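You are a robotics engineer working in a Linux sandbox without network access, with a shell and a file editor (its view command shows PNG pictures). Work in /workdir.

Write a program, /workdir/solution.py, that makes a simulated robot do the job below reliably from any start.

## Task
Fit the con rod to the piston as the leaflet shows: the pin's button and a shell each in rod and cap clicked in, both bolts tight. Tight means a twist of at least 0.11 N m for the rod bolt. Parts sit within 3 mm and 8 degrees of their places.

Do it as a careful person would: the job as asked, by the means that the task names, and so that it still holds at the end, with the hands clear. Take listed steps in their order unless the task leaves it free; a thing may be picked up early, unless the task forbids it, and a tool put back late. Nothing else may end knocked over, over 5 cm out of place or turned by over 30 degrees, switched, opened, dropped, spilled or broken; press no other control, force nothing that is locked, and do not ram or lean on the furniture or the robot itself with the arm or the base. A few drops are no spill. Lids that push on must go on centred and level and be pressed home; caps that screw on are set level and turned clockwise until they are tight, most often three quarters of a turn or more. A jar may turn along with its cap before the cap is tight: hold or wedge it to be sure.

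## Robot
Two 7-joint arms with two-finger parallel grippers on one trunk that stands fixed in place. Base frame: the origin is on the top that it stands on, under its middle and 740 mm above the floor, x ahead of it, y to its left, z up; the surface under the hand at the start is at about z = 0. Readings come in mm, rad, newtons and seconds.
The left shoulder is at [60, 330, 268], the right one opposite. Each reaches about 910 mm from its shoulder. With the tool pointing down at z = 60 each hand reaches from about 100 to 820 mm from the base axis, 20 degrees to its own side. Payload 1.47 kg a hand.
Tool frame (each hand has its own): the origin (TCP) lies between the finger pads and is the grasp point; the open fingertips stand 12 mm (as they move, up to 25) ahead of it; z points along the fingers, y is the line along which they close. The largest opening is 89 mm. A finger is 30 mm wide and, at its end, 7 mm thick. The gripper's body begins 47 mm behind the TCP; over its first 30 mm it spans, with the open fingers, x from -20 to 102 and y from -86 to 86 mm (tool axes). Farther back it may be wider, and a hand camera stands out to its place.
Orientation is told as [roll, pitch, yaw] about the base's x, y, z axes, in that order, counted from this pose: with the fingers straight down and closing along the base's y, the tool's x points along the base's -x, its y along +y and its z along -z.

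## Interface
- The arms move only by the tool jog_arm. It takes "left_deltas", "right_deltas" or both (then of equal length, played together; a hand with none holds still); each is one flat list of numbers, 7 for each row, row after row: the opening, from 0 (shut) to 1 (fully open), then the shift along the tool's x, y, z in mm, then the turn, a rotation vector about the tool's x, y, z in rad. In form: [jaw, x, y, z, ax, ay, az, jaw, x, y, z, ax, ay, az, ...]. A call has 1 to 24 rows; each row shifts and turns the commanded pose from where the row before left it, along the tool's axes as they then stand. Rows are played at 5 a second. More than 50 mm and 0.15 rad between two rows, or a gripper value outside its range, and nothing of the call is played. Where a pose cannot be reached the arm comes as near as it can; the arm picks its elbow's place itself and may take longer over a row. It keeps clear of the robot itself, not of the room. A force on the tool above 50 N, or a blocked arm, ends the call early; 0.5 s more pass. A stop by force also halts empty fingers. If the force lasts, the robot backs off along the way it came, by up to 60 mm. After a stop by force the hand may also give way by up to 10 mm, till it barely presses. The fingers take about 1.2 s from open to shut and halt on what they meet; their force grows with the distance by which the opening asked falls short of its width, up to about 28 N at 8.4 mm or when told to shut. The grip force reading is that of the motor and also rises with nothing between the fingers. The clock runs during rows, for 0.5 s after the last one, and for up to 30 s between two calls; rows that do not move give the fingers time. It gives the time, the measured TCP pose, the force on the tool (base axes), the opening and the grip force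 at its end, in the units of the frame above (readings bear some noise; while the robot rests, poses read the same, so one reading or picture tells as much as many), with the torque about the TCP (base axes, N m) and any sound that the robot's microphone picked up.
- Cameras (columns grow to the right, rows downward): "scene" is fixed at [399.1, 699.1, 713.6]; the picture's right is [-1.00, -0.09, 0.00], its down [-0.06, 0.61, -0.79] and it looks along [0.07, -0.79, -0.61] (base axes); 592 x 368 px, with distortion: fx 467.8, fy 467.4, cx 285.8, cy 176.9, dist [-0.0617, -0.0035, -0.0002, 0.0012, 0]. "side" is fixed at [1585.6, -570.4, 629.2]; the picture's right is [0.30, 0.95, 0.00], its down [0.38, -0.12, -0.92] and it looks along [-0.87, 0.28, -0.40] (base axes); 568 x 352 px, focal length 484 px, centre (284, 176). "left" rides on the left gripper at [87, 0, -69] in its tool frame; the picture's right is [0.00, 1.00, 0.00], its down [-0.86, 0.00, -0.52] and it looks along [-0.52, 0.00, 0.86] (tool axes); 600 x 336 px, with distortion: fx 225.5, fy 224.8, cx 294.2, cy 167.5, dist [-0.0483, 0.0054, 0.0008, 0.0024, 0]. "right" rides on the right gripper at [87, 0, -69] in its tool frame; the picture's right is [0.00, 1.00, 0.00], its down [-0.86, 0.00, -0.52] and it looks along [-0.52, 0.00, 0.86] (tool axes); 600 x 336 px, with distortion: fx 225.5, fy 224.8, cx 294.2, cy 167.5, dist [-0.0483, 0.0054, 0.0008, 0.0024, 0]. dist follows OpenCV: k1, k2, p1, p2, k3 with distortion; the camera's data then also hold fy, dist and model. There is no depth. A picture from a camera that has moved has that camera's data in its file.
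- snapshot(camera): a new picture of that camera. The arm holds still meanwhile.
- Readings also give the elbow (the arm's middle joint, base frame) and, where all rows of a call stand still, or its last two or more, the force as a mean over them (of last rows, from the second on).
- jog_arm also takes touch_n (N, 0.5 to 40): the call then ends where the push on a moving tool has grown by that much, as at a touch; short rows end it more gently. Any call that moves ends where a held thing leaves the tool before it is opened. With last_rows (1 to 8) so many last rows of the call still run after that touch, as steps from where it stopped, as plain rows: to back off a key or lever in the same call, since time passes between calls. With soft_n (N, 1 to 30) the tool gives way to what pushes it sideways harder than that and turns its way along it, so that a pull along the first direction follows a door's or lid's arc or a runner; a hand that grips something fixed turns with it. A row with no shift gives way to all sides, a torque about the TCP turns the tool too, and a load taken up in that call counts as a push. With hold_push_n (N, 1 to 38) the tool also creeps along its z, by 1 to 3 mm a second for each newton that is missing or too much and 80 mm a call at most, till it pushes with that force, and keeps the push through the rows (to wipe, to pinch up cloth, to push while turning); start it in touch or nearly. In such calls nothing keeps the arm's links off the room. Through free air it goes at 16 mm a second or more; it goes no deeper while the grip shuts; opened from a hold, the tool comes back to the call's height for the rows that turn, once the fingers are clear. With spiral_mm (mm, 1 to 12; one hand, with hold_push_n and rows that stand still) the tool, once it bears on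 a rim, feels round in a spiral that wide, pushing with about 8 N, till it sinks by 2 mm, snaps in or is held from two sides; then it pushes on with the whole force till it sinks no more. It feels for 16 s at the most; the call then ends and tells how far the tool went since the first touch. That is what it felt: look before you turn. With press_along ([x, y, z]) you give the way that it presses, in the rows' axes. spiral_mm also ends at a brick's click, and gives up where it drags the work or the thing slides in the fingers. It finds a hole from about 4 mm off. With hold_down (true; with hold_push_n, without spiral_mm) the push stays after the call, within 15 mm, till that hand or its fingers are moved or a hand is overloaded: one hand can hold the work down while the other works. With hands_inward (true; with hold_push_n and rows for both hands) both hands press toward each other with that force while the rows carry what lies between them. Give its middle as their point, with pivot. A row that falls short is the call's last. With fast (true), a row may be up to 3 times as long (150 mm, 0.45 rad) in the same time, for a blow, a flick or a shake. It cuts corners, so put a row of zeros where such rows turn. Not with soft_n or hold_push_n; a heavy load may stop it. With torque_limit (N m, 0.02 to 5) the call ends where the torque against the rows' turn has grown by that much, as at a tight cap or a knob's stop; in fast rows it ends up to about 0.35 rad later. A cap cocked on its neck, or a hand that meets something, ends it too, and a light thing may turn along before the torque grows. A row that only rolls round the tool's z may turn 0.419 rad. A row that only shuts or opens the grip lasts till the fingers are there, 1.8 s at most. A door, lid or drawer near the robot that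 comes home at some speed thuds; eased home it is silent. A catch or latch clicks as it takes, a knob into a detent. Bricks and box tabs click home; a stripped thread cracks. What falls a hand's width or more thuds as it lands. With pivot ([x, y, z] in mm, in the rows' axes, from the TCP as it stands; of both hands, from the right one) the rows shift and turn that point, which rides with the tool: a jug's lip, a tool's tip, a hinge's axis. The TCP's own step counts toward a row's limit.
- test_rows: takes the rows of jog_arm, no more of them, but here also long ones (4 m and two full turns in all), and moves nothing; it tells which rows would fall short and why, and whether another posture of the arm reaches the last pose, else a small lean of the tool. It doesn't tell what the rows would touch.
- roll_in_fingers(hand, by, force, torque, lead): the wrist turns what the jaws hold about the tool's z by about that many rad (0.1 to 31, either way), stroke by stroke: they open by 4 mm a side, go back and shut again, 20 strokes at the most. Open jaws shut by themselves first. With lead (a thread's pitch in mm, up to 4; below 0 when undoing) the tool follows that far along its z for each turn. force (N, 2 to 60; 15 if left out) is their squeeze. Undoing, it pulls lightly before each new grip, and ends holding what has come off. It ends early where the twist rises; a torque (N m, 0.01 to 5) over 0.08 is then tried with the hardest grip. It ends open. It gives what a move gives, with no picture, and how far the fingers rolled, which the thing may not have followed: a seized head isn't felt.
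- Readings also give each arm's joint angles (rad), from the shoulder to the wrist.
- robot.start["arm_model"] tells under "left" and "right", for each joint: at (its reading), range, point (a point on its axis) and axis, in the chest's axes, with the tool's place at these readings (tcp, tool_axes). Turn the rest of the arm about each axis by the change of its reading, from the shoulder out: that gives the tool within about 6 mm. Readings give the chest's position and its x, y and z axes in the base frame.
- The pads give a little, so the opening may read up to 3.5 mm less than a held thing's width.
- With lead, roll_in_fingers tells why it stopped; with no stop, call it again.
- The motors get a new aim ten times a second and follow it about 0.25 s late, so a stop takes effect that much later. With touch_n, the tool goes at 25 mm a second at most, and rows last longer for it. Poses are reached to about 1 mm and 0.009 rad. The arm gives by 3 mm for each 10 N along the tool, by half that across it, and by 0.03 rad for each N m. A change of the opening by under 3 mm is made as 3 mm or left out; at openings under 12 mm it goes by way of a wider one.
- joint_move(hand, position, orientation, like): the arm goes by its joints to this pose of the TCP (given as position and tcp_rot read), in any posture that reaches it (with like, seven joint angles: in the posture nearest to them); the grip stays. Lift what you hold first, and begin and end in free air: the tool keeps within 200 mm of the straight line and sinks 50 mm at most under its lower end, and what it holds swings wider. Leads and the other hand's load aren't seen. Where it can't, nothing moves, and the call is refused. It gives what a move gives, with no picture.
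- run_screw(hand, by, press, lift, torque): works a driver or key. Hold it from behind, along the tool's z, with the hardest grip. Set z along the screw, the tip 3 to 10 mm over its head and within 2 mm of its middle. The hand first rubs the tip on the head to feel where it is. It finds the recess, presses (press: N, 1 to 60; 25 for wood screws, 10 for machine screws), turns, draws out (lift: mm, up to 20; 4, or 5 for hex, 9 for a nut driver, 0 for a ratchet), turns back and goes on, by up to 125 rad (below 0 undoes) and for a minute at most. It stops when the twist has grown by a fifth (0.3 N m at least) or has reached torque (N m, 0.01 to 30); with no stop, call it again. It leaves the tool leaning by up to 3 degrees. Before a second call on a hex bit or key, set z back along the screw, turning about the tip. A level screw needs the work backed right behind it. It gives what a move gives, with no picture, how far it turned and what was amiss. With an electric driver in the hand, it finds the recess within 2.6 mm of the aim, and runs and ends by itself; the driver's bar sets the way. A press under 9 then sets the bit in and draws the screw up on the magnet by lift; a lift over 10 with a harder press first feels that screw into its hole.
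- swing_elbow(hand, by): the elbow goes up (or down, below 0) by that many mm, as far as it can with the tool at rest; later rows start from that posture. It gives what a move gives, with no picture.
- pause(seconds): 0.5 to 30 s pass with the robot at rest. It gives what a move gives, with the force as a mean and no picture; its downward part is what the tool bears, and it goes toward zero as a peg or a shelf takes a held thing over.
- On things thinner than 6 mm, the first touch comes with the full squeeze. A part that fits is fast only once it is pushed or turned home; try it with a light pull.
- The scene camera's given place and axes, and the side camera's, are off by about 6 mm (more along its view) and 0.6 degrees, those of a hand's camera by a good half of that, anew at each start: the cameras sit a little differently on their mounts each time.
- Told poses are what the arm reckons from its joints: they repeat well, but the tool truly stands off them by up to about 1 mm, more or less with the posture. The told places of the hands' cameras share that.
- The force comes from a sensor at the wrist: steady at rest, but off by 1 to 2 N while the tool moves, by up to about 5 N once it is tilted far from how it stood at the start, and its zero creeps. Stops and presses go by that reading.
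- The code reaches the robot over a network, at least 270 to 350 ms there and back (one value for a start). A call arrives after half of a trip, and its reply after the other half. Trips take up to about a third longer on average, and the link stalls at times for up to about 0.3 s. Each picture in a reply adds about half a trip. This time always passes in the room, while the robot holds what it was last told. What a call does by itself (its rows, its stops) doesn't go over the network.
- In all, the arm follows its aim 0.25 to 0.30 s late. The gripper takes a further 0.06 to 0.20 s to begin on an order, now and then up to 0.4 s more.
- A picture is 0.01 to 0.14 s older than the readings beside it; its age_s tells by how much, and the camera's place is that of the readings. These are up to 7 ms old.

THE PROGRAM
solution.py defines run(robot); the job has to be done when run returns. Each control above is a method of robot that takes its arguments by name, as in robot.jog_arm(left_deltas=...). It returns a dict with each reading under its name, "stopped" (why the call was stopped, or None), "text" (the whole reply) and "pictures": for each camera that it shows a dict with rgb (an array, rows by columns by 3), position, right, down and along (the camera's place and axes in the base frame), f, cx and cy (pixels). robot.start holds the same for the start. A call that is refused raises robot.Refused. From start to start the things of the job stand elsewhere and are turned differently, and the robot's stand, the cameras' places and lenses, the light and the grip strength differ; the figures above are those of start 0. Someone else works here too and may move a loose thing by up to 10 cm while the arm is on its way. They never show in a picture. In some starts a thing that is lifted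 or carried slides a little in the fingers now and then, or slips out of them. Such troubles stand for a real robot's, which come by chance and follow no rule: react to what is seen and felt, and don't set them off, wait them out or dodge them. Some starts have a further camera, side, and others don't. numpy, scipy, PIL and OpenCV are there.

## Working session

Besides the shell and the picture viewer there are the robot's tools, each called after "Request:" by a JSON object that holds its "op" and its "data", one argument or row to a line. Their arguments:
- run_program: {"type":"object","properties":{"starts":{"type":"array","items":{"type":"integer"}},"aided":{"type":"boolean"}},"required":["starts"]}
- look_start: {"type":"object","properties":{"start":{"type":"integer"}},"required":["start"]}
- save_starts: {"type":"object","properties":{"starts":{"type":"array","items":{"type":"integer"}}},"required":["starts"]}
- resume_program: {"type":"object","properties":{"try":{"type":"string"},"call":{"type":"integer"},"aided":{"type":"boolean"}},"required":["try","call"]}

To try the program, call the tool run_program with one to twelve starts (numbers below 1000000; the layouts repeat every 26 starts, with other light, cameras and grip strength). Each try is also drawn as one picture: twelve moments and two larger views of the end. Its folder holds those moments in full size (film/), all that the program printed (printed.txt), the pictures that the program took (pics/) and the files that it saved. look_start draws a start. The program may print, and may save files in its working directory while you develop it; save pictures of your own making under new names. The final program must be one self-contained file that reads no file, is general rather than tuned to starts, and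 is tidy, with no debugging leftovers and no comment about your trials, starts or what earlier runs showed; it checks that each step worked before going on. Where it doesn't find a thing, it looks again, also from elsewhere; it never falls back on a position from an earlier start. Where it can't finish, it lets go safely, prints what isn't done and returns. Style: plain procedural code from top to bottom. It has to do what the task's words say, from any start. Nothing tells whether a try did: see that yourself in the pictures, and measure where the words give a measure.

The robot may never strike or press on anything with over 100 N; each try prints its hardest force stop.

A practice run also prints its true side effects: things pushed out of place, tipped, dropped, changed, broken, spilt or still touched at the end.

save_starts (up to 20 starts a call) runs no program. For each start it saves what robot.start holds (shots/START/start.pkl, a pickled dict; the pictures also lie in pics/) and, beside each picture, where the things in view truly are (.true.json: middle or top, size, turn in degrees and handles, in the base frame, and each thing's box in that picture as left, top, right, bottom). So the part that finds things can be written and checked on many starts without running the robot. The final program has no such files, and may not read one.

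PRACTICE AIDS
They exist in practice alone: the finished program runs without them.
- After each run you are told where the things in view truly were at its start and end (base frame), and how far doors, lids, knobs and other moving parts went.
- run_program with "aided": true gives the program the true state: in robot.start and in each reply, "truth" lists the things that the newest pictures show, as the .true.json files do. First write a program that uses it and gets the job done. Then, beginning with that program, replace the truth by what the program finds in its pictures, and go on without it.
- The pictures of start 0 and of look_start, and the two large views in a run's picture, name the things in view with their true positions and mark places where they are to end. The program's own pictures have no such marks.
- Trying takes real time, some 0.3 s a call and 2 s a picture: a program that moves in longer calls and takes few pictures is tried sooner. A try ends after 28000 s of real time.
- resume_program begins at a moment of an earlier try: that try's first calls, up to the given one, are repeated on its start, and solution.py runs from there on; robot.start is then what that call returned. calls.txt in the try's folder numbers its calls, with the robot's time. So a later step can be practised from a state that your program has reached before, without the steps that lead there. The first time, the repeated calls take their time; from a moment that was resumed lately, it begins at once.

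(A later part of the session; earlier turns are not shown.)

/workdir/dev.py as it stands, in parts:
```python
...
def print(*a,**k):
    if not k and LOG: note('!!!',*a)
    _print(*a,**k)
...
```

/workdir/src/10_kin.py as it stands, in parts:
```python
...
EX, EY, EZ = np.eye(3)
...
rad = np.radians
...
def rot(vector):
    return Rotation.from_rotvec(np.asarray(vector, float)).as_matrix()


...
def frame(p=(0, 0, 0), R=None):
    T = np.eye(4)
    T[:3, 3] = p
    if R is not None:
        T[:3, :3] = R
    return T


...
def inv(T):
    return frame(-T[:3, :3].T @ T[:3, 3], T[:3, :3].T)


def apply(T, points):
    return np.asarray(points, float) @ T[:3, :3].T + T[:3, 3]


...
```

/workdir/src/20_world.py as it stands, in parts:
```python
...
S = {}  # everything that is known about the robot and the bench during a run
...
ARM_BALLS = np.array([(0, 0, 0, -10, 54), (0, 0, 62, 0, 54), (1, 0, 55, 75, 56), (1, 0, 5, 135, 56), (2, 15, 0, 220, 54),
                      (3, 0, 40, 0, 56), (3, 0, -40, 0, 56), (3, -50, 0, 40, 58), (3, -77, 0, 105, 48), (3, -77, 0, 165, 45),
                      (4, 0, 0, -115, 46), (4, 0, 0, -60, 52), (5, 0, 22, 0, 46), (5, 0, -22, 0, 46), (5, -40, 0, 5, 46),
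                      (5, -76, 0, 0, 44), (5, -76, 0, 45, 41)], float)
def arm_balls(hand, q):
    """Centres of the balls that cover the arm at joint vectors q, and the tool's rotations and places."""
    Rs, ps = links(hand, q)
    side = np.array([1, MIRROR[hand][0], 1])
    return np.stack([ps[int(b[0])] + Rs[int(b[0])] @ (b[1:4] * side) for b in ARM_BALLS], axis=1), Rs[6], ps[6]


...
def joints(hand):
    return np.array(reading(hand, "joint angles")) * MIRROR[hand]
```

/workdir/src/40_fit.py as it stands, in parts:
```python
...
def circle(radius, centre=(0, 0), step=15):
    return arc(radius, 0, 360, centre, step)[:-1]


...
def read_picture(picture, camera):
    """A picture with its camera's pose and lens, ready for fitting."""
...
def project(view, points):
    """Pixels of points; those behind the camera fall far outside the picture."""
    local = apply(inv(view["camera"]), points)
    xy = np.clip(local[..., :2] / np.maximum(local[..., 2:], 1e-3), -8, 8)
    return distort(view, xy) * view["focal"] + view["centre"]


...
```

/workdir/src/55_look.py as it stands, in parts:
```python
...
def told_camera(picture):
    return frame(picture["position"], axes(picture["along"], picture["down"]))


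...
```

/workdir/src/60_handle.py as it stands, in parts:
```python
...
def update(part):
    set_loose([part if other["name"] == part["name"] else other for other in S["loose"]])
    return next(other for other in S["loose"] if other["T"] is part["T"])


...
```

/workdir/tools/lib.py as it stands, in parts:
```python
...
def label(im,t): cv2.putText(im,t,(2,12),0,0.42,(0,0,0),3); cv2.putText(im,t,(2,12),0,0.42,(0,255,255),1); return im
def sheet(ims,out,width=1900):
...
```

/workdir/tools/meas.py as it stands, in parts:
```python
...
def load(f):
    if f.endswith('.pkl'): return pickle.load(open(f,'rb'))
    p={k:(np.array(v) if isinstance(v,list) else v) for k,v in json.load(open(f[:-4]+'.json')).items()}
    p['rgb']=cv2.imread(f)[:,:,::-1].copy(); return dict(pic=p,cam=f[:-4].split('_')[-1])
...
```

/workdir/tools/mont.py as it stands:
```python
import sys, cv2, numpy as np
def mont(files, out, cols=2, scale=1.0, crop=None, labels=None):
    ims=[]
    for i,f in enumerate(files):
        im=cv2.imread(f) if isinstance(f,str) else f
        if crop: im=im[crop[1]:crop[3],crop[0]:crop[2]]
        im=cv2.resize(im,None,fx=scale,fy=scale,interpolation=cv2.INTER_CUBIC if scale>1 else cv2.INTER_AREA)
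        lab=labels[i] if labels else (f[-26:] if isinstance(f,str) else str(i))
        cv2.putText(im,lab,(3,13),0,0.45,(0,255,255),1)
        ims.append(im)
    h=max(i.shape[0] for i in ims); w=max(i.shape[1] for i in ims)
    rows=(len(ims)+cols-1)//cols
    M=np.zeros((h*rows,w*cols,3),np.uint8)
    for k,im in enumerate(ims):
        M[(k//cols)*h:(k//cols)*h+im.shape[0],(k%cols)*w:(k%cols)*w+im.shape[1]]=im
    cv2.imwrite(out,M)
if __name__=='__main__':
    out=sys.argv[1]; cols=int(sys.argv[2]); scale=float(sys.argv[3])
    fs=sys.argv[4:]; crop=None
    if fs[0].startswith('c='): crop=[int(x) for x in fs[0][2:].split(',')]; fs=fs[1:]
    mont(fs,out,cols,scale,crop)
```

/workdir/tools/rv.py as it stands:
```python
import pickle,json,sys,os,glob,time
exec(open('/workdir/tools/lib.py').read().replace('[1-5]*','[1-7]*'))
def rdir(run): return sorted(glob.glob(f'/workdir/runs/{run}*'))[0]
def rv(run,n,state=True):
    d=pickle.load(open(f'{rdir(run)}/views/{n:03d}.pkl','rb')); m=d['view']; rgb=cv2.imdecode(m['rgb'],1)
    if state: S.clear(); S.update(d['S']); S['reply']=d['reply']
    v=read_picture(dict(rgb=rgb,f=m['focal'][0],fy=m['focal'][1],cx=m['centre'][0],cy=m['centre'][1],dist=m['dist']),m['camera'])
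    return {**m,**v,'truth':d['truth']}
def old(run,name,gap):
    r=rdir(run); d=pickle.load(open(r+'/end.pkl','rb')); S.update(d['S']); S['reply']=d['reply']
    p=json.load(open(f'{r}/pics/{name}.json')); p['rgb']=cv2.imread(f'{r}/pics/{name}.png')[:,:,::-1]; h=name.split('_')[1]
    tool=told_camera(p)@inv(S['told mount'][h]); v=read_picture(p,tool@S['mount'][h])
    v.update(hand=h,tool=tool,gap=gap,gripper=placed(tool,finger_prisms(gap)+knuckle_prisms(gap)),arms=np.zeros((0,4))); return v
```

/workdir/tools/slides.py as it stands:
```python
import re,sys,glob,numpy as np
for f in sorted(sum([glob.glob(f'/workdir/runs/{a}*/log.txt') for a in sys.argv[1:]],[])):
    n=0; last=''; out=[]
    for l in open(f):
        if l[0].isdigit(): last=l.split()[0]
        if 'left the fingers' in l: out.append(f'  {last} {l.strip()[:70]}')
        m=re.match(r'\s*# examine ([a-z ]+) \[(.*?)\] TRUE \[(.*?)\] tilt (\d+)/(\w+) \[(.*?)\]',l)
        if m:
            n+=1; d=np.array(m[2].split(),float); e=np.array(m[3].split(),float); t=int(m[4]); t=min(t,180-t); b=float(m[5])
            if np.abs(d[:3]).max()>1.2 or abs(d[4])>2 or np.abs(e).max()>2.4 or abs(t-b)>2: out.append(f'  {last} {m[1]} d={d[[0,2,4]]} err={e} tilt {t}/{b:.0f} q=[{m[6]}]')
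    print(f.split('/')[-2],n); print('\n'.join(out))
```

View /workdir/start0/pics/000_scene.png

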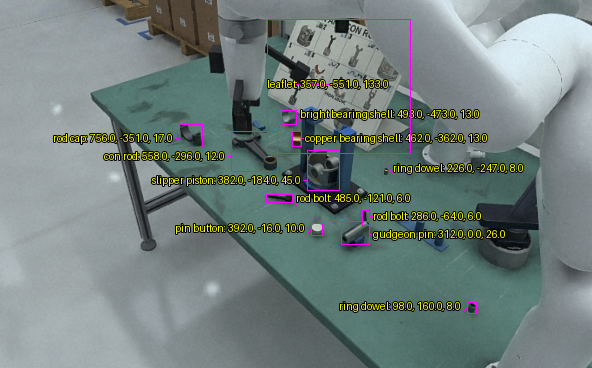

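```bash
cd /workdir && ls runs/025_start9 runs/025_start9/film; cat tools/lib.py | head -50; python3 tools/slides.py 024 025
```

```text
runs/025_start9:
calls.txt
dbg
end.pkl
film
film.png
log.txt
pics
printed.txt
solution.py
step0.pkl
step1.pkl
step10.pkl
step11.pkl
step2.pkl
step3.pkl
step4.pkl
step5.pkl
step6.pkl
step7.pkl
step8.pkl
step9.pkl
views

runs/025_start9/film:
00_0s.png
01_34s.png
02_59s.png
03_121s.png
04_170s.png
05_213s.png
06_295s.png
07_366s.png
08_502s.png
09_753s.png
10_872s.png
11_1057s.png
import pickle,json,sys,os,glob,time
for f in sorted(glob.glob('/workdir/src/[1-5]*.py')): exec(compile(open(f).read(),f,'exec'))
np.set_printoptions(precision=2,suppress=True,linewidth=170)
def camT(p): return frame(p['position'],Rotation.from_matrix(np.stack([p['right'],p['down'],p['along']],1)).as_matrix())
def ld(pat):
    f=glob.glob(pat if pat.startswith(('/','runs')) else 'runs/%s_*/s%s*.pkl'%tuple(pat.split(':')))[0]
    d=pickle.load(open(f,'rb')); d['name']=f; return d
def draw(view,items,scale=3,g=0.7,crop=None,pad=25):
    im=(255*(view['rgb'][:,:,::-1]/255.).clip(0,1)**g).astype(np.uint8)
    px=[seen_edges(view,m,T,c)[1] for m,T,c in items]
    if crop is None:
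        a=np.concatenate(px) if px and sum(map(len,px)) else np.array([[0,0],[600,336]]); crop=[*np.maximum(a.min(0)-pad,0).astype(int),*(a.max(0)+pad).astype(int)]
    im=cv2.resize(im[crop[1]:crop[3],crop[0]:crop[2]],None,fx=scale,fy=scale,interpolation=cv2.INTER_CUBIC)
    for k,p in enumerate(px):
        for x,y in (p-crop[:2]+0.5)*scale: cv2.circle(im,(int(x),int(y)),0 if scale<3 else 1,[(0,0,255),(0,255,255),(255,0,255),(255,255,0)][k%4],-1)
    return im
def label(im,t): cv2.putText(im,t,(2,12),0,0.42,(0,0,0),3); cv2.putText(im,t,(2,12),0,0.42,(0,255,255),1); return im
def sheet(ims,out,width=1900):
    rows=[[]]
    for i in ims:
        if rows[-1] and sum(j.shape[1]+3 for j in rows[-1])+i.shape[1]>width: rows.append([])
        rows[-1].append(i)
    def hcat(ims):
        h=max(i.shape[0] for i in ims); return np.hstack([np.pad(i,((0,h-i.shape[0]),(0,3),(0,0))) for i in ims])
    rows=[hcat(r) for r in rows]; w=max(r.shape[1] for r in rows)
    cv2.imwrite(out,np.vstack([np.pad(r,((0,3),(0,w-r.shape[1]),(0,0))) for r in rows]))
def vec2T(x): return frame(x[:3],rot(np.array(x[3:6])))
def T2vec(T): return np.r_[T[:3,3],np.degrees(rotvec(T[:3,:3]))]
F0=frame([382.3,-183.8,0],rot(EZ*rad(135)))
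from scipy.spatial import cKDTree
from scipy.optimize import least_squares
NOM=frame([86.9,0,-69.2],rot(rad([-24.4,-24.4,87.6])))
def adjust(P,sig,obs,rounds=(3,2.5,2,1.5),quiet=False):
    """P: dict of numbers; sig: prior sigma of the free ones; obs: list of (view, f) with f(P)->(camera, model, T, cover)"""
    names=list(sig); x0=np.array([P[n] for n in names],float); sg=np.array([sig[n] for n in names]); x=x0.copy()
    for reach in rounds:
        cur={**P,**dict(zip(names,x))}; Js=[];rs=[];ws=[]
        for v,f in obs:
            used=set()
            class Spy(dict):
                def __getitem__(s,k): used.add(k); return dict.__getitem__(s,k)
            C,m,T,cov=f(Spy(cur)); v['camera']=C; pts,px,n=seen_edges(v,m,T,cov)
            if len(pts)<5: continue
            off,cl=edge_offsets(v,px,n,reach); J=np.zeros((len(px),len(names)))
            loc=apply(inv(T),pts); i0=cKDTree(m['edges'][:,0]).query(loc)[1]; tang=m['edges'][i0,1]
            key=np.c_[loc,0.7*(m['edges'][i0,2]+m['edges'][i0,3])]
            for j,nm in enumerate(names):
                if nm not in used: continue
                e=min(0.05,sg[j]*0.1); C2,m2,T2,_=f({**cur,nm:cur[nm]+e}); v['camera']=C2
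                if m2 is m: l2=loc
024_start0 5

024_start2 28
  55 rod d=[3.8 5.3 1.7] err=[ -1.3   0.1 -24.1] tilt 3/2 q=[0.25 0.24 0.4 0.24]
  96 rod d=[6.  6.1 1.5] err=[ -0.1  -1.  -25.5] tilt 2/2 q=[0.21 0.27 0.43 0.43]
  162 button d=[-0.1 -0.1  0. ] err=[  0.1  -0.3 -26. ] tilt 90/90 q=[0.31 0.31 0.3 0.3 ]
  325 lined cap d=[1.3 2.  3.1] err=[  0.2  -1.1 -25.6] tilt 3/3 q=[0.39 0.55 0.55 0.56]
025_start0 23
  177 dowel d=[-0.3 -0.3  0. ] err=[ 0.6 -0.2 -0. ] tilt 3/0 q=[0.61]
  328 bolt d=[ 2.5  1.3 13.6] err=[-6.1  0.3 -7. ] tilt 0/13 q=[0.3 0.37 0.4 0.4 ]
  330 bolt d=[-0.  -0.   0.1] err=[-6.2 -0.3 -7.4] tilt 14/0 q=[0.37 0.36 0.35 0.35]
025_start1 6

025_start3 6

025_start5 9
  63 rod d=[-3.   1.   0.2] err=[-0.1  0.1  1.8] tilt 3/1 q=[0.25 0.4 0.42 0.4 ]
  65 rod d=[-0.  -0.  -0.1] err=[-1.1 -0.7  1.9] tilt 3/0 q=[0.44 0.44 0.45 0.44]
  81 rod d=[-0.  -0.   0.1] err=[-0.4 -0.2  2.4] tilt 3/0 q=[0.44 0.44 0.44 0.44]
  89 rod d=[-0.  -0.  -0.2] err=[-0.1 -0.9  2.5] tilt 2/0 q=[0.44 0.44 0.44 0.44]
  97 rod d=[-0.   0.   0.3] err=[-1.3  0.1  2.7] tilt 3/0 q=[0.46 0.45 0.47 0.47]
  105 rod d=[-0. -0.  0.] err=[-0.5 -0.1  2. ] tilt 3/0 q=[0.43 0.43 0.43 0.44]
  113 rod d=[-0. -0.  0.] err=[-1.1  0.7  2. ] tilt 3/0 q=[0.45 0.45 0.45 0.45]
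  120 !!! the rod in the piston: the rod has left the fingers; trying again
025_start6 28
  111 !!! the pins button: the button has left the fingers; trying again
  127 button d=[0.3 0.3 0. ] err=[-0.5 -0.5 -0.1] tilt 56/53 q=[0.38 0.42 0.44 0.44]
  274 !!! the shell in the cap: the bright shell has left the fingers; tryin
  352 lined cap d=[ 0.3  0.3 -0.8] err=[-0.3  0.9  0.7] tilt 4/1 q=[0.4 0.45 0.47 0.46]
  404 bolt d=[  2.    0.9 -10.4] err=[ 1.4  0.  -3.4] tilt 2/11 q=[0.38 0.58 0.59 0.59]
  406 bolt d=[ 0.1  0.1 -0.1] err=[ 1.3  0.4 -4.1] tilt 8/0 q=[0.61]
025_start9 23
  157 dowel d=[-0.5 -1.2  3.5] err=[-0.4 -0.1  1.3] tilt 0/1 q=[0.43 0.46 0.51 0.52]
```

```bash
cd /workdir && grep -n -E "blocked|outside" runs/025_start9/log.txt runs/025_start5/log.txt | cut -c1-330; cat runs/025_start9/printed.txt | cut -c1-300 | tail -30
```

```text
runs/025_start9/log.txt:444:318 joint r [26.5 -195.4 630.1] f [-1.8 0.1 -2.7] g 31.7 stopped right hand: the arm was blocked forearm on something outside; the commanded pose is now the measured one [the right forearm leant on something up to 49 N stops so far: 1] dq 0.97
runs/025_start9/log.txt:445:!!! the first bolt: the right arm was stopped on its way stopped right hand: the arm was blocked forearm on something outside; the commanded pose is now the measured one; trying again
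runs/025_start9/log.txt:578:420 joint r [183.8 -295.3 472.1] f [-1.7 -1.3 -3.5] g 0.0 stopped right hand: the arm was blocked forearm on something outside; the commanded pose is now the measured one [the right forearm leant on something up to 279 N hardest press of base trunk or arm so far: 279 N stops so far: 2] dq 2.74
runs/025_start9/log.txt:600:<run_path>.Trouble: the right arm was stopped on its way stopped right hand: the arm was blocked forearm on something outside; the commanded pose is now the measured one
runs/025_start5/log.txt:293:236 joint r [297.2 -252.1 579.1] f [-0.4 -0.1 0.4] g 88.8 stopped right hand: the arm was blocked forearm on something outside; the commanded pose is now the measured one [the right forearm leant on something up to 103 N hardest press of base trunk or arm so far: 73 N stops so far: 1] dq 1.50
runs/025_start5/log.txt:294:!!! a view is left out: the right arm was stopped on its way stopped right hand: the arm was blocked forearm on something outside; the commanded pose is now the measured one
the second dowel: the part is out of this posture's reach; trying again
the second dowel: the part is out of this posture's reach; trying again
the second dowel: the part is out of this posture's reach; trying again
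the first bolt: the right arm was stopped on its way (stopped (right hand): the arm was blocked (forearm on something outside); the commanded pose is now the measured one); trying again
Traceback (most recent call last):
  File "solution.py", line 2122, in run
    try: (resume(robot) if RESUME else _run(robot))
                                       ~~~~^^^^^^^
  File "solution.py", line 2041, in run
    park(hand)
    ~~~~^^^^^^
  File "solution.py", line 577, in park
    go(hand, S["parking"][hand])
    ~~^^^^^^^^^^^^^^^^^^^^^^^^^^
  File "solution.py", line 547, in go
    if path and all(swing(hand, a, b) for a, b in zip(path, path[1:]) if np.abs(b - a).max() > 0.004):
                ~~~^^^^^^^^^^^^^^^^^^^^^^^^^^^^^^^^^^^^^^^^^^^^^^^^^^^^^^^^^^^^^^^^^^^^^^^^^^^^^^^^^^
  File "solution.py", line 547, in <genexpr>
    if path and all(swing(hand, a, b) for a, b in zip(path, path[1:]) if np.abs(b - a).max() > 0.004):
                    ~~~~~^^^^^^^^^^^^
  File "solution.py", line 539, in swing
    return swing(hand, a, (a + b) / 2) and swing(hand, (a + b) / 2, b)
                                           ~~~~~^^^^^^^^^^^^^^^^^^^^^^
  File "solution.py", line 534, in swing
    raise Trouble(f"the {hand} arm was stopped on its way ({stopped})")
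<run_path>.Trouble: the right arm was stopped on its way (stopped (right hand): the arm was blocked (forearm on something outside); the commanded pose is now the measured one)
```

View /workdir/runs/025_start9/film.png

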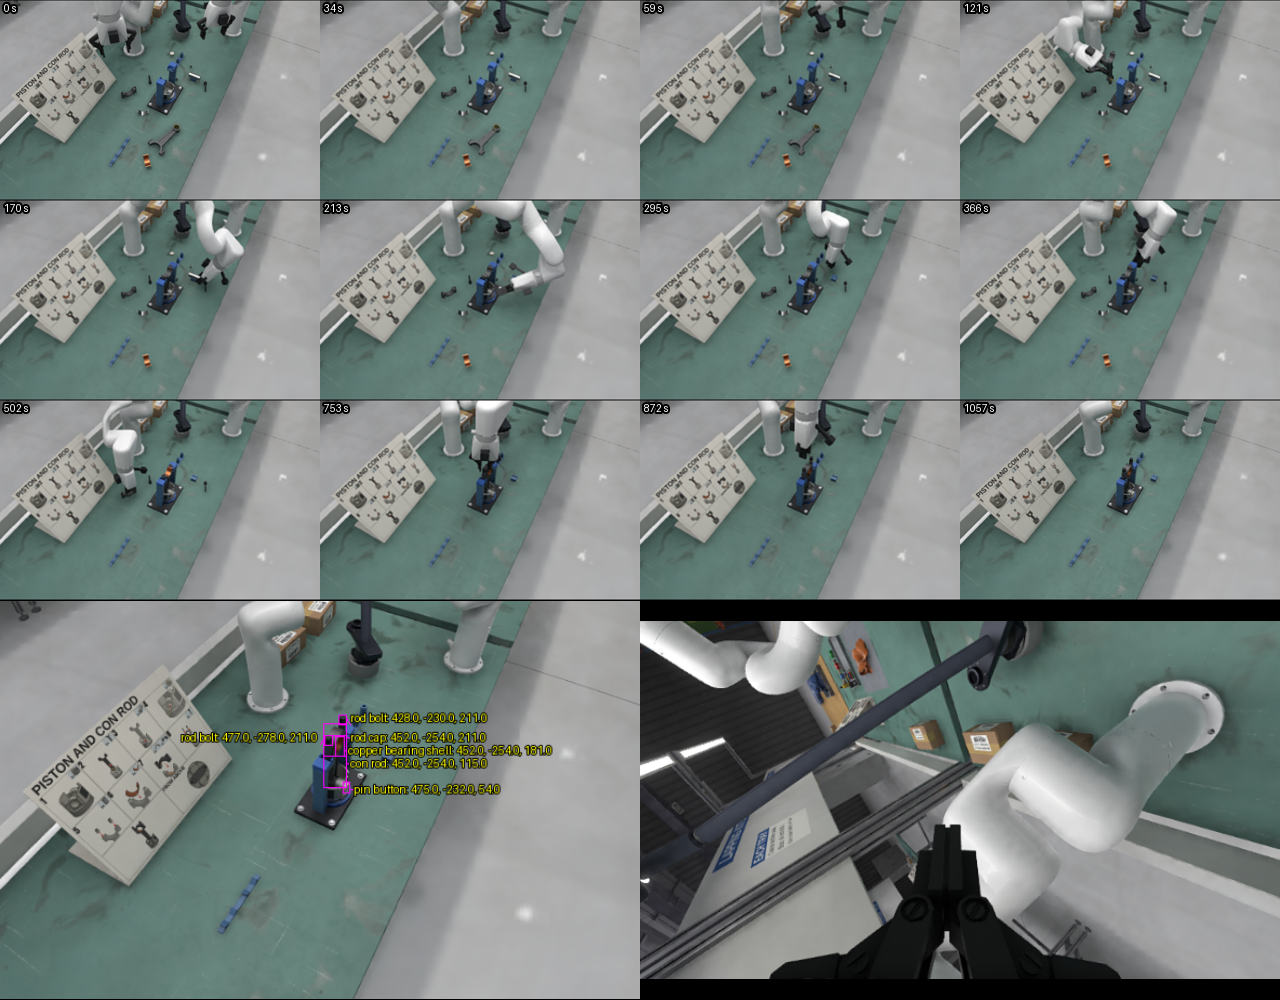

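```bash
cd /workdir && cat > tools/t21.py <<'E'
exec(open('/workdir/tools/rv.py').read())
d=pickle.load(open(rdir('025_start9')+'/end.pkl','rb')); S.update(d['S']); S['reply']=d['reply']
c,R,p=arm_balls('right',joints('right')[None]); print(joints('right'))
print(np.c_[apply(inv(S['F']),c[0]),ARM_BALLS[:,4],c[0]].round())
print(S['reply']['text'])
E
python3 tools/t21.py; grep -E "^(31[5-9]|42[0-1]) " runs/025_start9/calls.txt | cut -c1-250; tail -5 runs/025_start9/calls.txt | cut -c1-300
```

```text
[ 0.21 -0.59 -0.45  2.    0.48  2.41 -0.31]
[[ 224.  331.  258.   54.   60. -330.  258.]
 [ 276.  298.  268.   54.   47. -269.  268.]
 [ 293.  336.  330.   56.    8. -285.  330.]
 [ 269.  391.  380.   56.  -14. -341.  380.]
 [ 279.  428.  459.   54.  -47. -360.  459.]
 [ 294.  415.  548.   56.  -49. -340.  548.]
 [ 249.  479.  528.   56.  -62. -417.  528.]
 [ 236.  438.  591.   58.  -24. -397.  591.]
 [ 182.  409.  624.   48.   35. -415.  624.]
 [ 132.  376.  631.   45.   93. -427.  631.]
 [  80.  341.  638.   46.  154. -439.  638.]
 [  35.  311.  645.   52.  208. -450.  645.]
 [  -4.  265.  666.   46.  268. -445.  666.]
 [ -25.  290.  637.   46.  265. -478.  637.]
 [ -23.  245.  629.   46.  296. -445.  629.]
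 [ -39.  216.  615.   44.  328. -435.  615.]
 [  -3.  216.  589.   41.  302. -409.  589.]]
clock: 1056.7
left_position: [60.0, 589.0, 438.0]
left_tcp_rot: [0.0, 0.002, 1.573]
left_contact_force: [0.2, -0.1, -0.6]
left_ft_torque: [0.01, 0.03, 0.04]
left_finger_gap: 39.6
left_finger_force: 0.0
left_joint angles: [-0.182, -0.986, -0.56, 1.936, -0.522, 2.054, -2.346]
left_elbow: [-161.1, 318.1, 466.9]
right_position: [183.8, -295.3, 472.1]
right_tcp_rot: [-0.925, -0.257, -2.531]
right_contact_force: [-1.7, -1.3, -3.5]
right_ft_torque: [0.45, 0.16, -0.26]
right_finger_gap: 0.0
right_finger_force: 21.9
right_joint angles: [0.215, -0.588, -0.449, 1.995, 0.48, 2.41, -0.311]
right_elbow: [-55.9, -379.1, 538.0]
the right forearm leant on something, up to 279 N
chest position: [-0.0, -0.3, 268.0]
chest axes: [[1.0, 0.0, 0.0], [0.0, 1.0, 0.0], [0.0, 0.0, 1.0]]
hardest press of base, trunk or arm so far: 279 N
stops so far: 2
stopped (right hand): the arm was blocked (forearm on something outside); the commanded pose is now the measured one
315 585.8 s snapshot
316 591.3 s joint_move
317 593.7 s joint_move
318 597.1 s joint_move
319 601.0 s joint_move
420 1056.7 s joint_move
416 1043.5 s jog_arm
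417 1046.0 s jog_arm
418 1048.4 s joint_move
419 1050.3 s joint_move
420 1056.7 s joint_move
```

```bash
cd /workdir && ls shots/9/pics shots/5/pics shots/11/pics; python3 tools/mont.py /tmp/m.png 3 1.1 shots/9/pics/000_s*.png shots/5/pics/000_s*.png shots/0/pics/000_s*.png shots/21/pics/000_s*.png shots/2/pics/000_s*.png
```

```text
shots/11/pics:
000_left.json
000_left.png
000_left.true.json
000_right.json
000_right.png
000_right.true.json
000_scene.json
000_scene.png
000_scene.true.json
000_side.json
000_side.png
000_side.true.json

shots/5/pics:
000_left.json
000_left.png
000_left.true.json
000_right.json
000_right.png
000_right.true.json
000_scene.json
000_scene.png
000_scene.true.json
000_side.json
000_side.png
000_side.true.json

shots/9/pics:
000_left.json
000_left.png
000_left.true.json
000_right.json
000_right.png
000_right.true.json
000_scene.json
000_scene.png
000_scene.true.json
000_side.json
000_side.png
000_side.true.json
```

View /tmp/m.png

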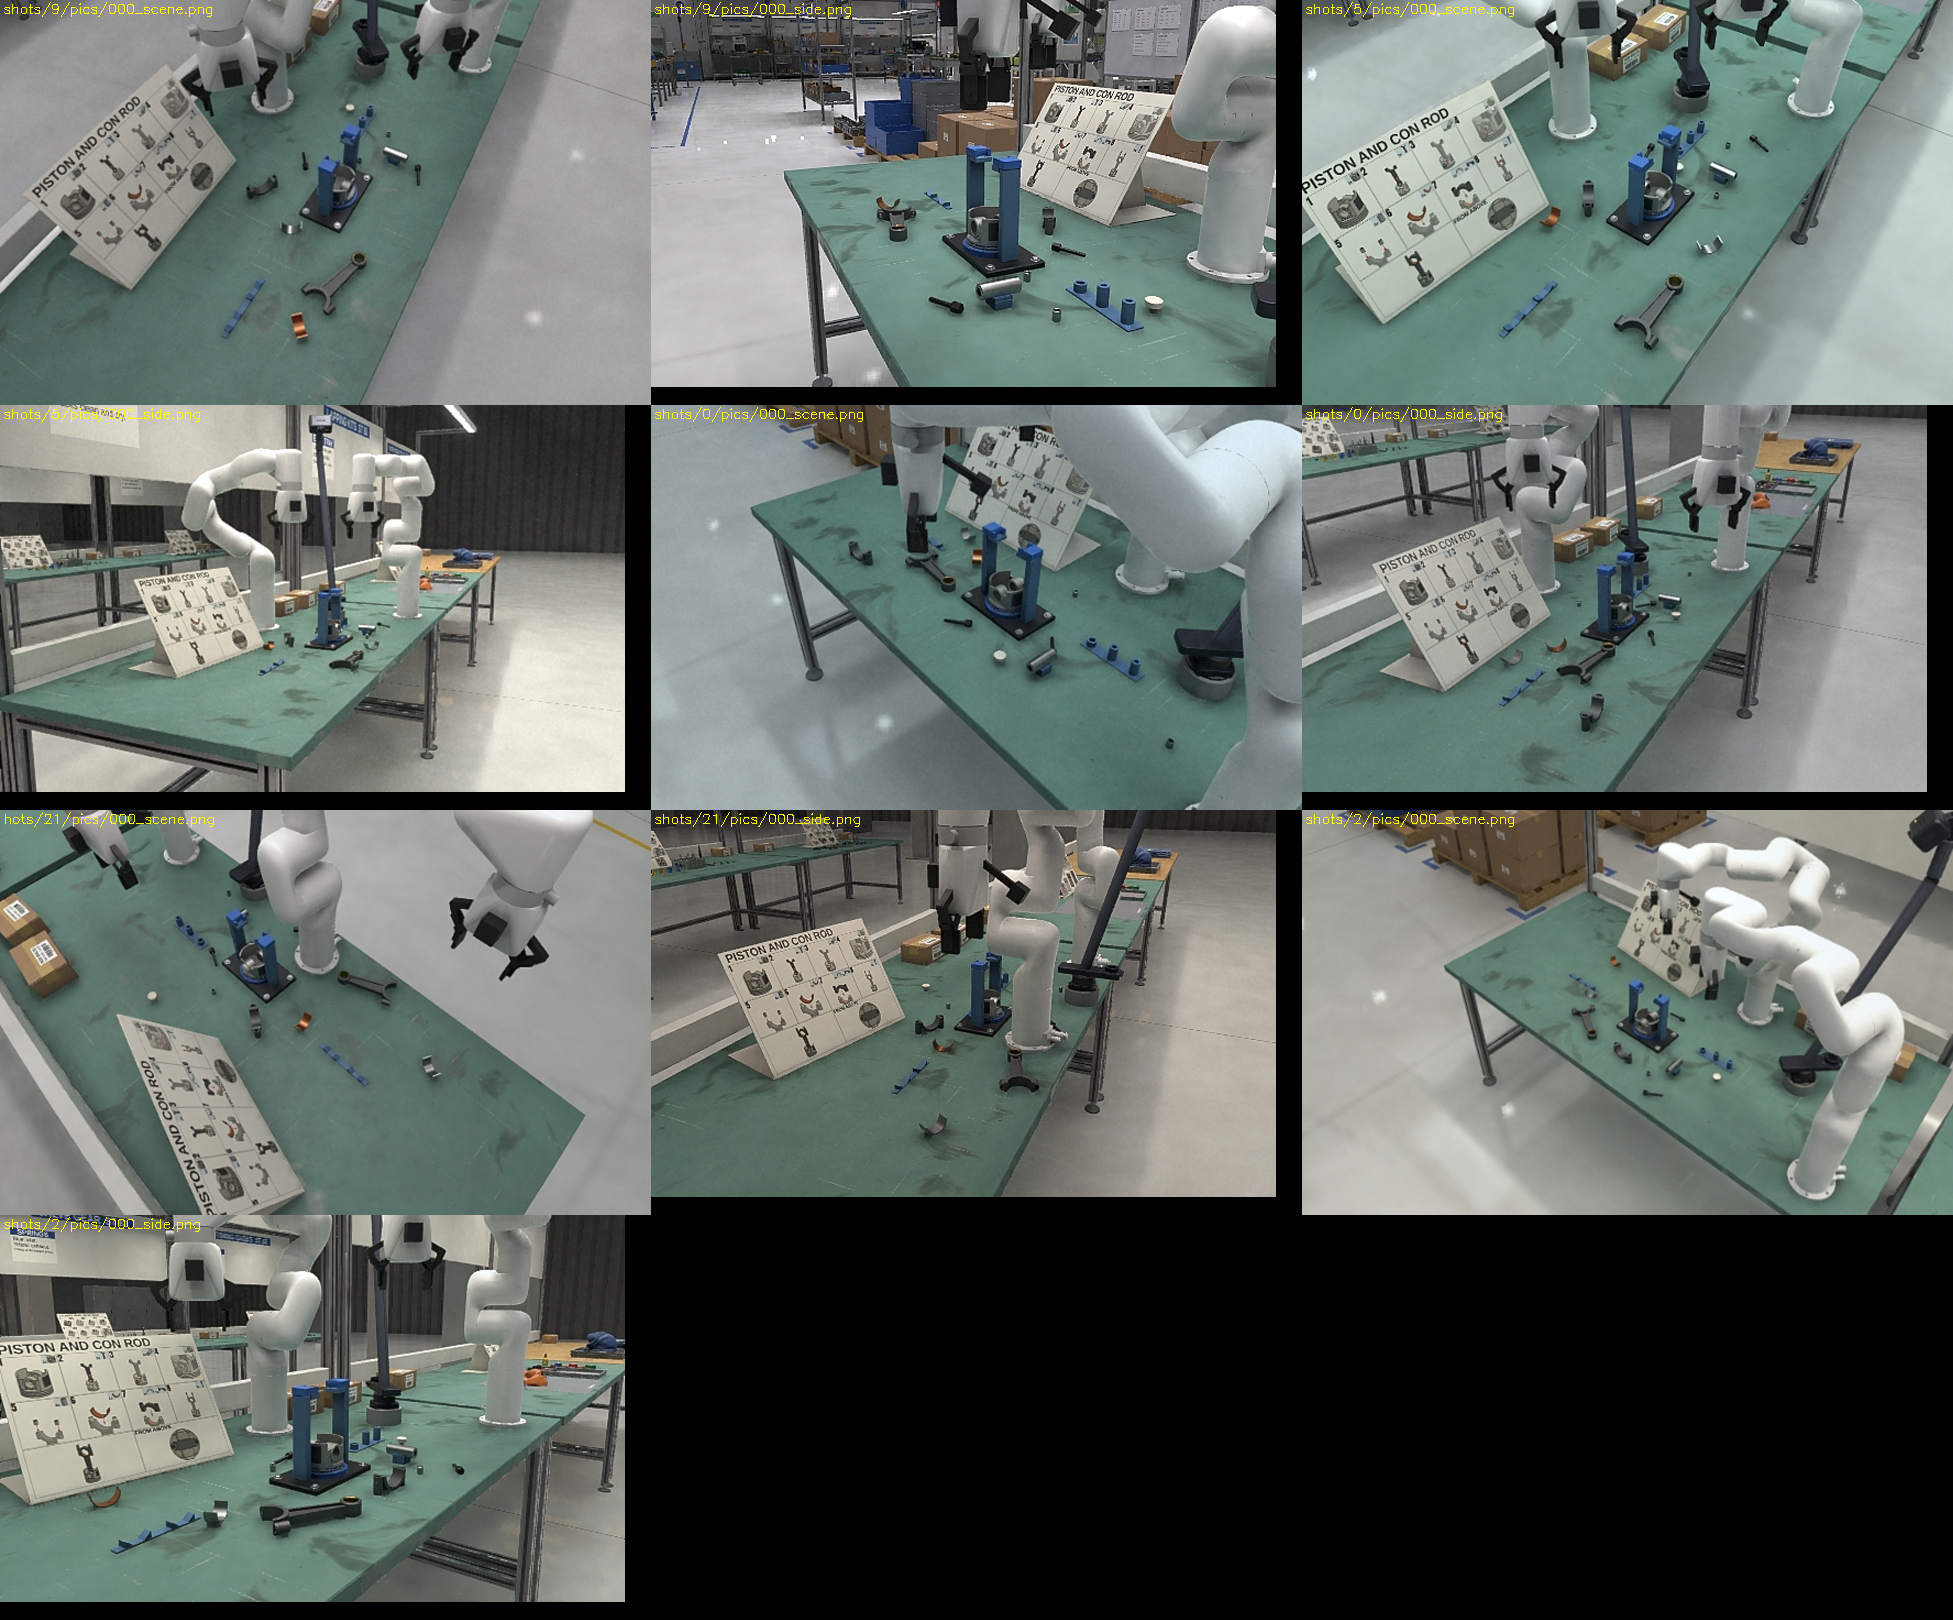

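```bash
cd /workdir && cat > tools/t22.py <<'E'
exec(open('/workdir/tools/rv.py').read())
ims=[]
for s,cam in [(5,'side'),(2,'side'),(2,'scene'),(0,'side')]+[(k,'side') for k in (3,4,6,7)]:
    try: p=json.load(open(f'shots/{s}/pics/000_{cam}.json'))
    except Exception: continue
    p['rgb']=cv2.imread(f'shots/{s}/pics/000_{cam}.png')[:,:,::-1]; v=read_picture(p,told_camera(p))
    tr=[t for c in ('scene','side','left','right') if os.path.exists(f'shots/{s}/pics/000_{c}.true.json') for t in (lambda j:j if isinstance(j,list) else j['things'])(json.load(open(f'shots/{s}/pics/000_{c}.true.json'))) if t['name']=='slipper piston'][0]
    c=tr['centre']; F=frame([c[0],c[1],0],rot(EZ*rad(135)))
    im=cv2.resize(p['rgb'][:,:,::-1],None,fx=1.6,fy=1.6)
    for (vv,z),col in {(540,0):(0,0,255),(540,500):(0,255,255),(540,600):(255,0,255),(540,900):(255,255,0)}.items():
        px=project(v,apply(F,[(u,vv,z) for u in range(-800,801,40)]))*1.6
        for x,y in px: cv2.circle(im,(int(x),int(y)),1,col,-1)
    ims.append(label(im,f'{s} {apply(inv(F),v["camera"][:3,3]).round()}'))
sheet(ims[:6],'/tmp/m.png')
E
python3 tools/t22.py
```

```text
(no output)
```

View /tmp/m.png

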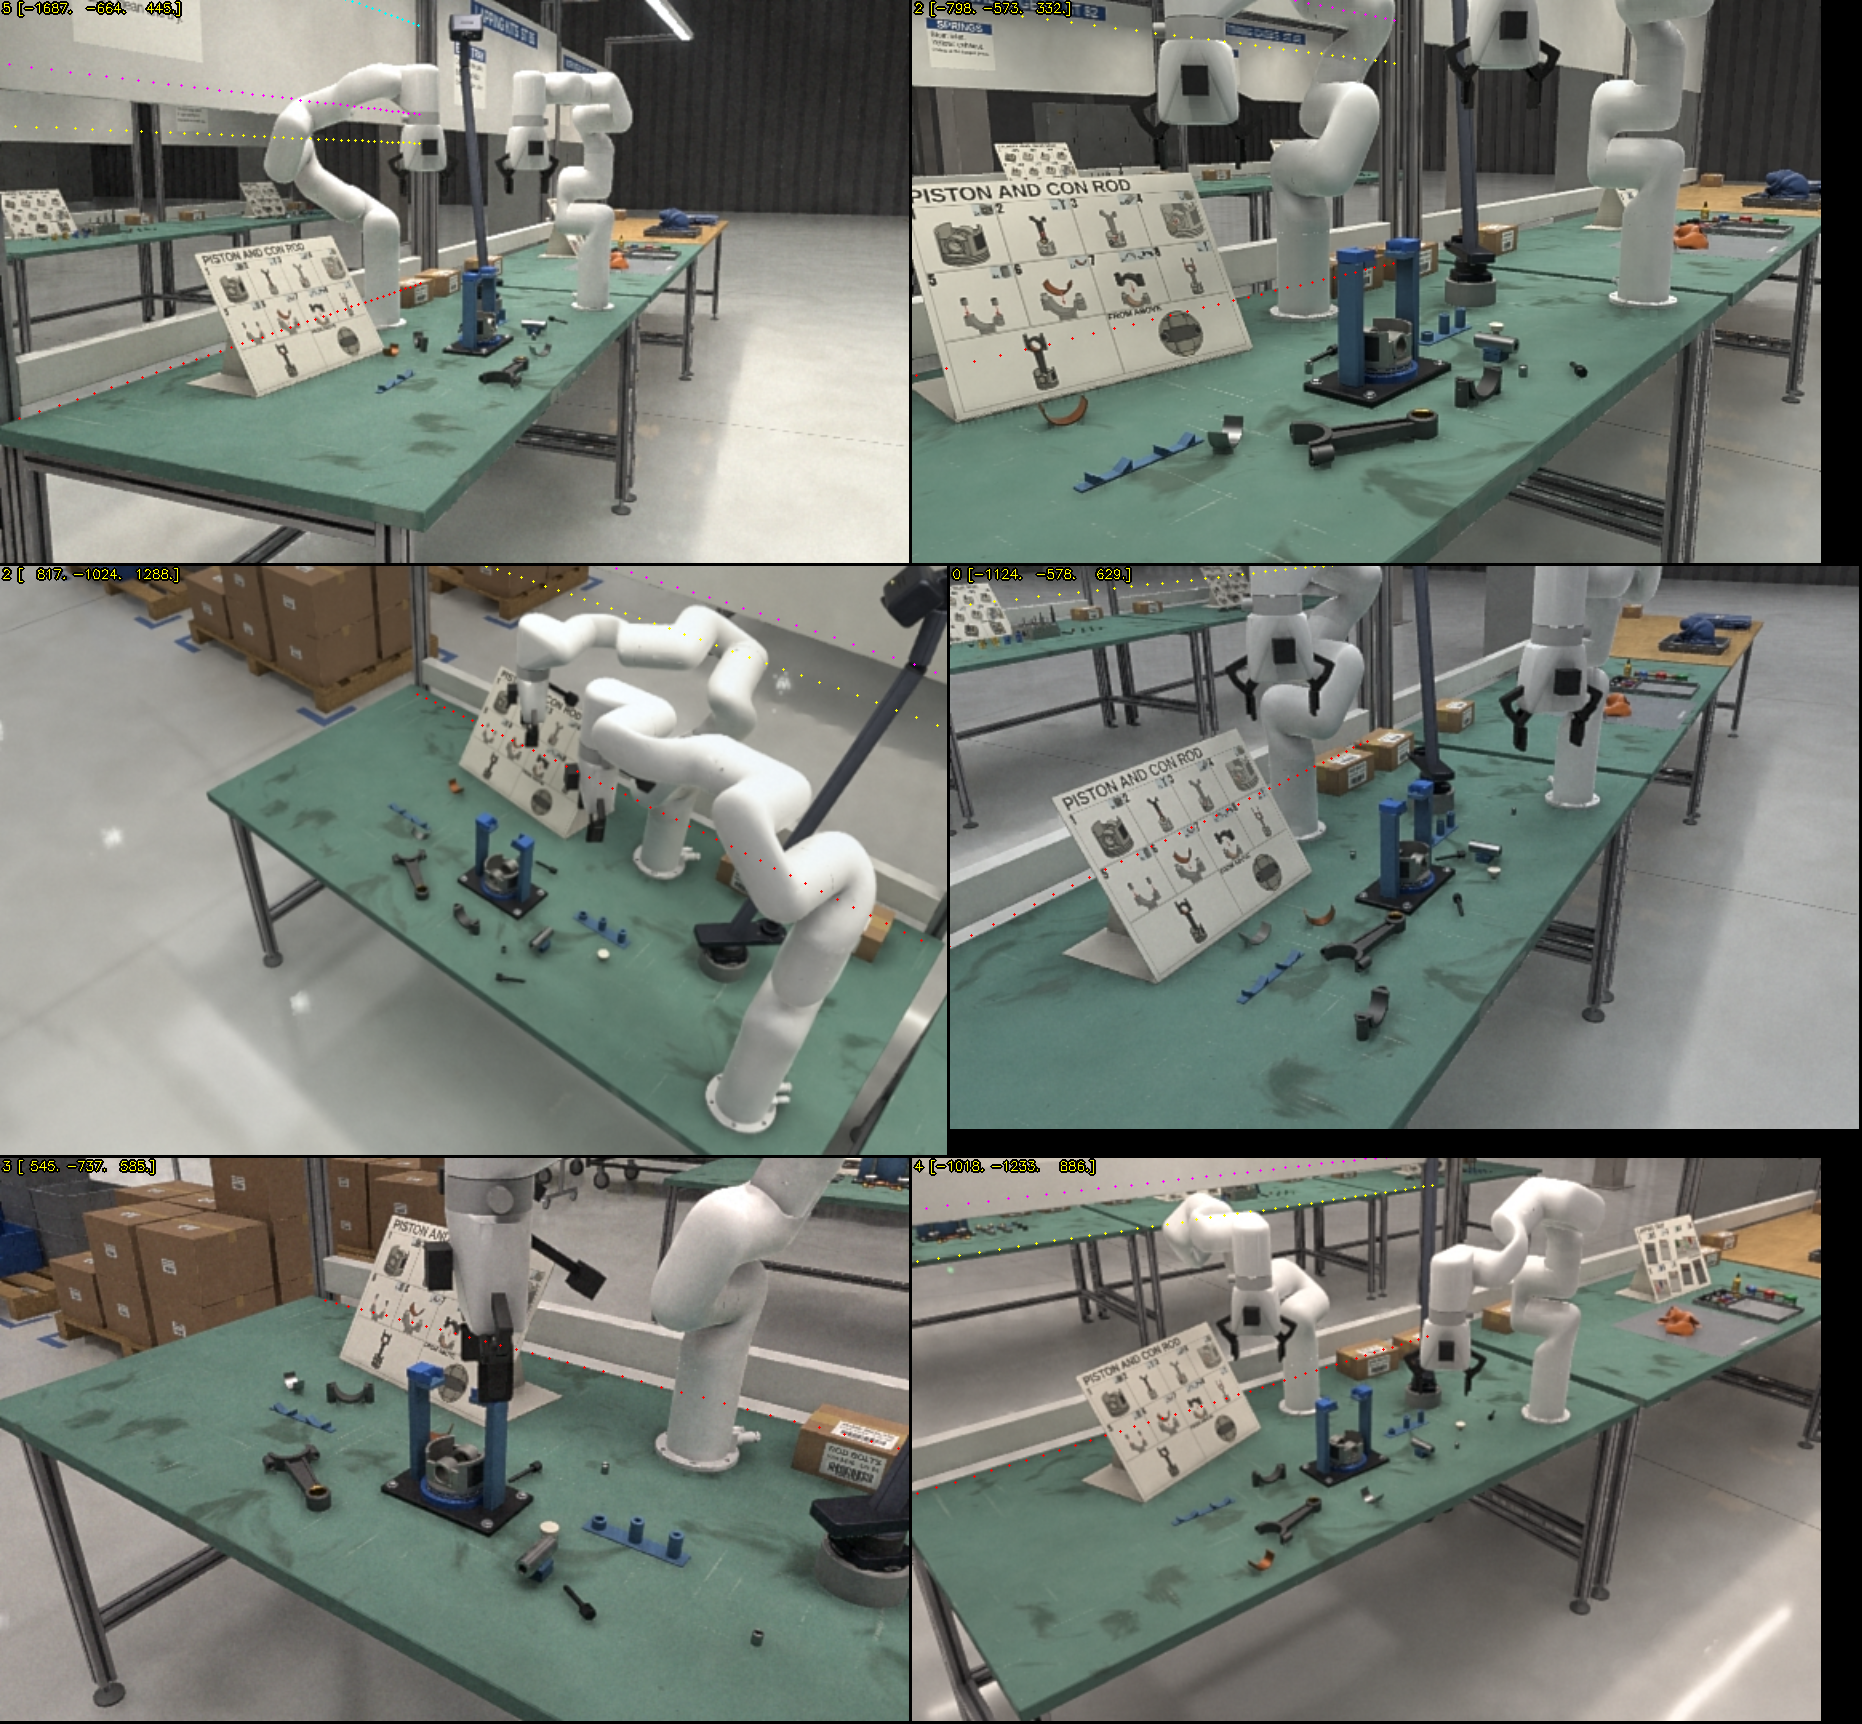

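```bash
cd /workdir && grep -E "^(31[6-9]|41[7-9]|420) " runs/025_start9/log.txt | cut -c1-100,230-300; grep -h -E " joint " runs/02[45]*/log.txt | grep -v blocked | grep -o "dq [0-9.]*" | awk '{print $2}' | python3 -c "
import sys,numpy as np
a=np.array([float(x) for x in sys.stdin]); print(len(a),np.percentile(a,[25,50,75,90,97,100]))"; grep -c REFUSED runs/02[45]*/log.txt
```

```text
316 joint l [485.2 342.1 470.0] f [-0.4 -0.4 0.0] g 39.6  dq 0.01
317 joint l [59.7 588.8 437.8] f [-0.1 0.1 -0.2] g 39.6  dq 0.15
318 joint r [26.5 -195.4 630.1] f [-1.8 0.1 -2.7] g 31.7 stopped right hand: the arm was blocked forar: 1] dq 0.97
319 joint r [317.1 -123.2 346.3] f [-1.8 -0.8 -3.7] g 31.7 [stops so far: 1] dq 0.13
417 jog_a r r: 9 [427.4 -231.1 342.8] f [-0.6 0.3 -0.2] g 0.0 [stops so far: 1] 
418 joint r [244.8 -76.3 238.7] f [-1.3 0.4 -1.6] g 0.0 [stops so far: 1] dq 0.05
419 joint r [52.1 -74.2 327.4] f [-0.9 0.6 -0.2] g 0.0 [stops so far: 1] dq 0.11
420 joint r [183.8 -295.3 472.1] f [-1.7 -1.3 -3.5] g 0.0 stopped right hand: the arm was blocked fopress of base trunk or arm so far: 279 N stops so far: 2] dq 2.74
792 [0.01 0.03 0.06 0.1  0.15 1.61]
runs/024_start0/log.txt:8
runs/024_start2/log.txt:0
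runs/025_start0/log.txt:1
runs/025_start1/log.txt:0
runs/025_start3/log.txt:0
runs/025_start5/log.txt:4
runs/025_start6/log.txt:0
runs/025_start9/log.txt:1
```

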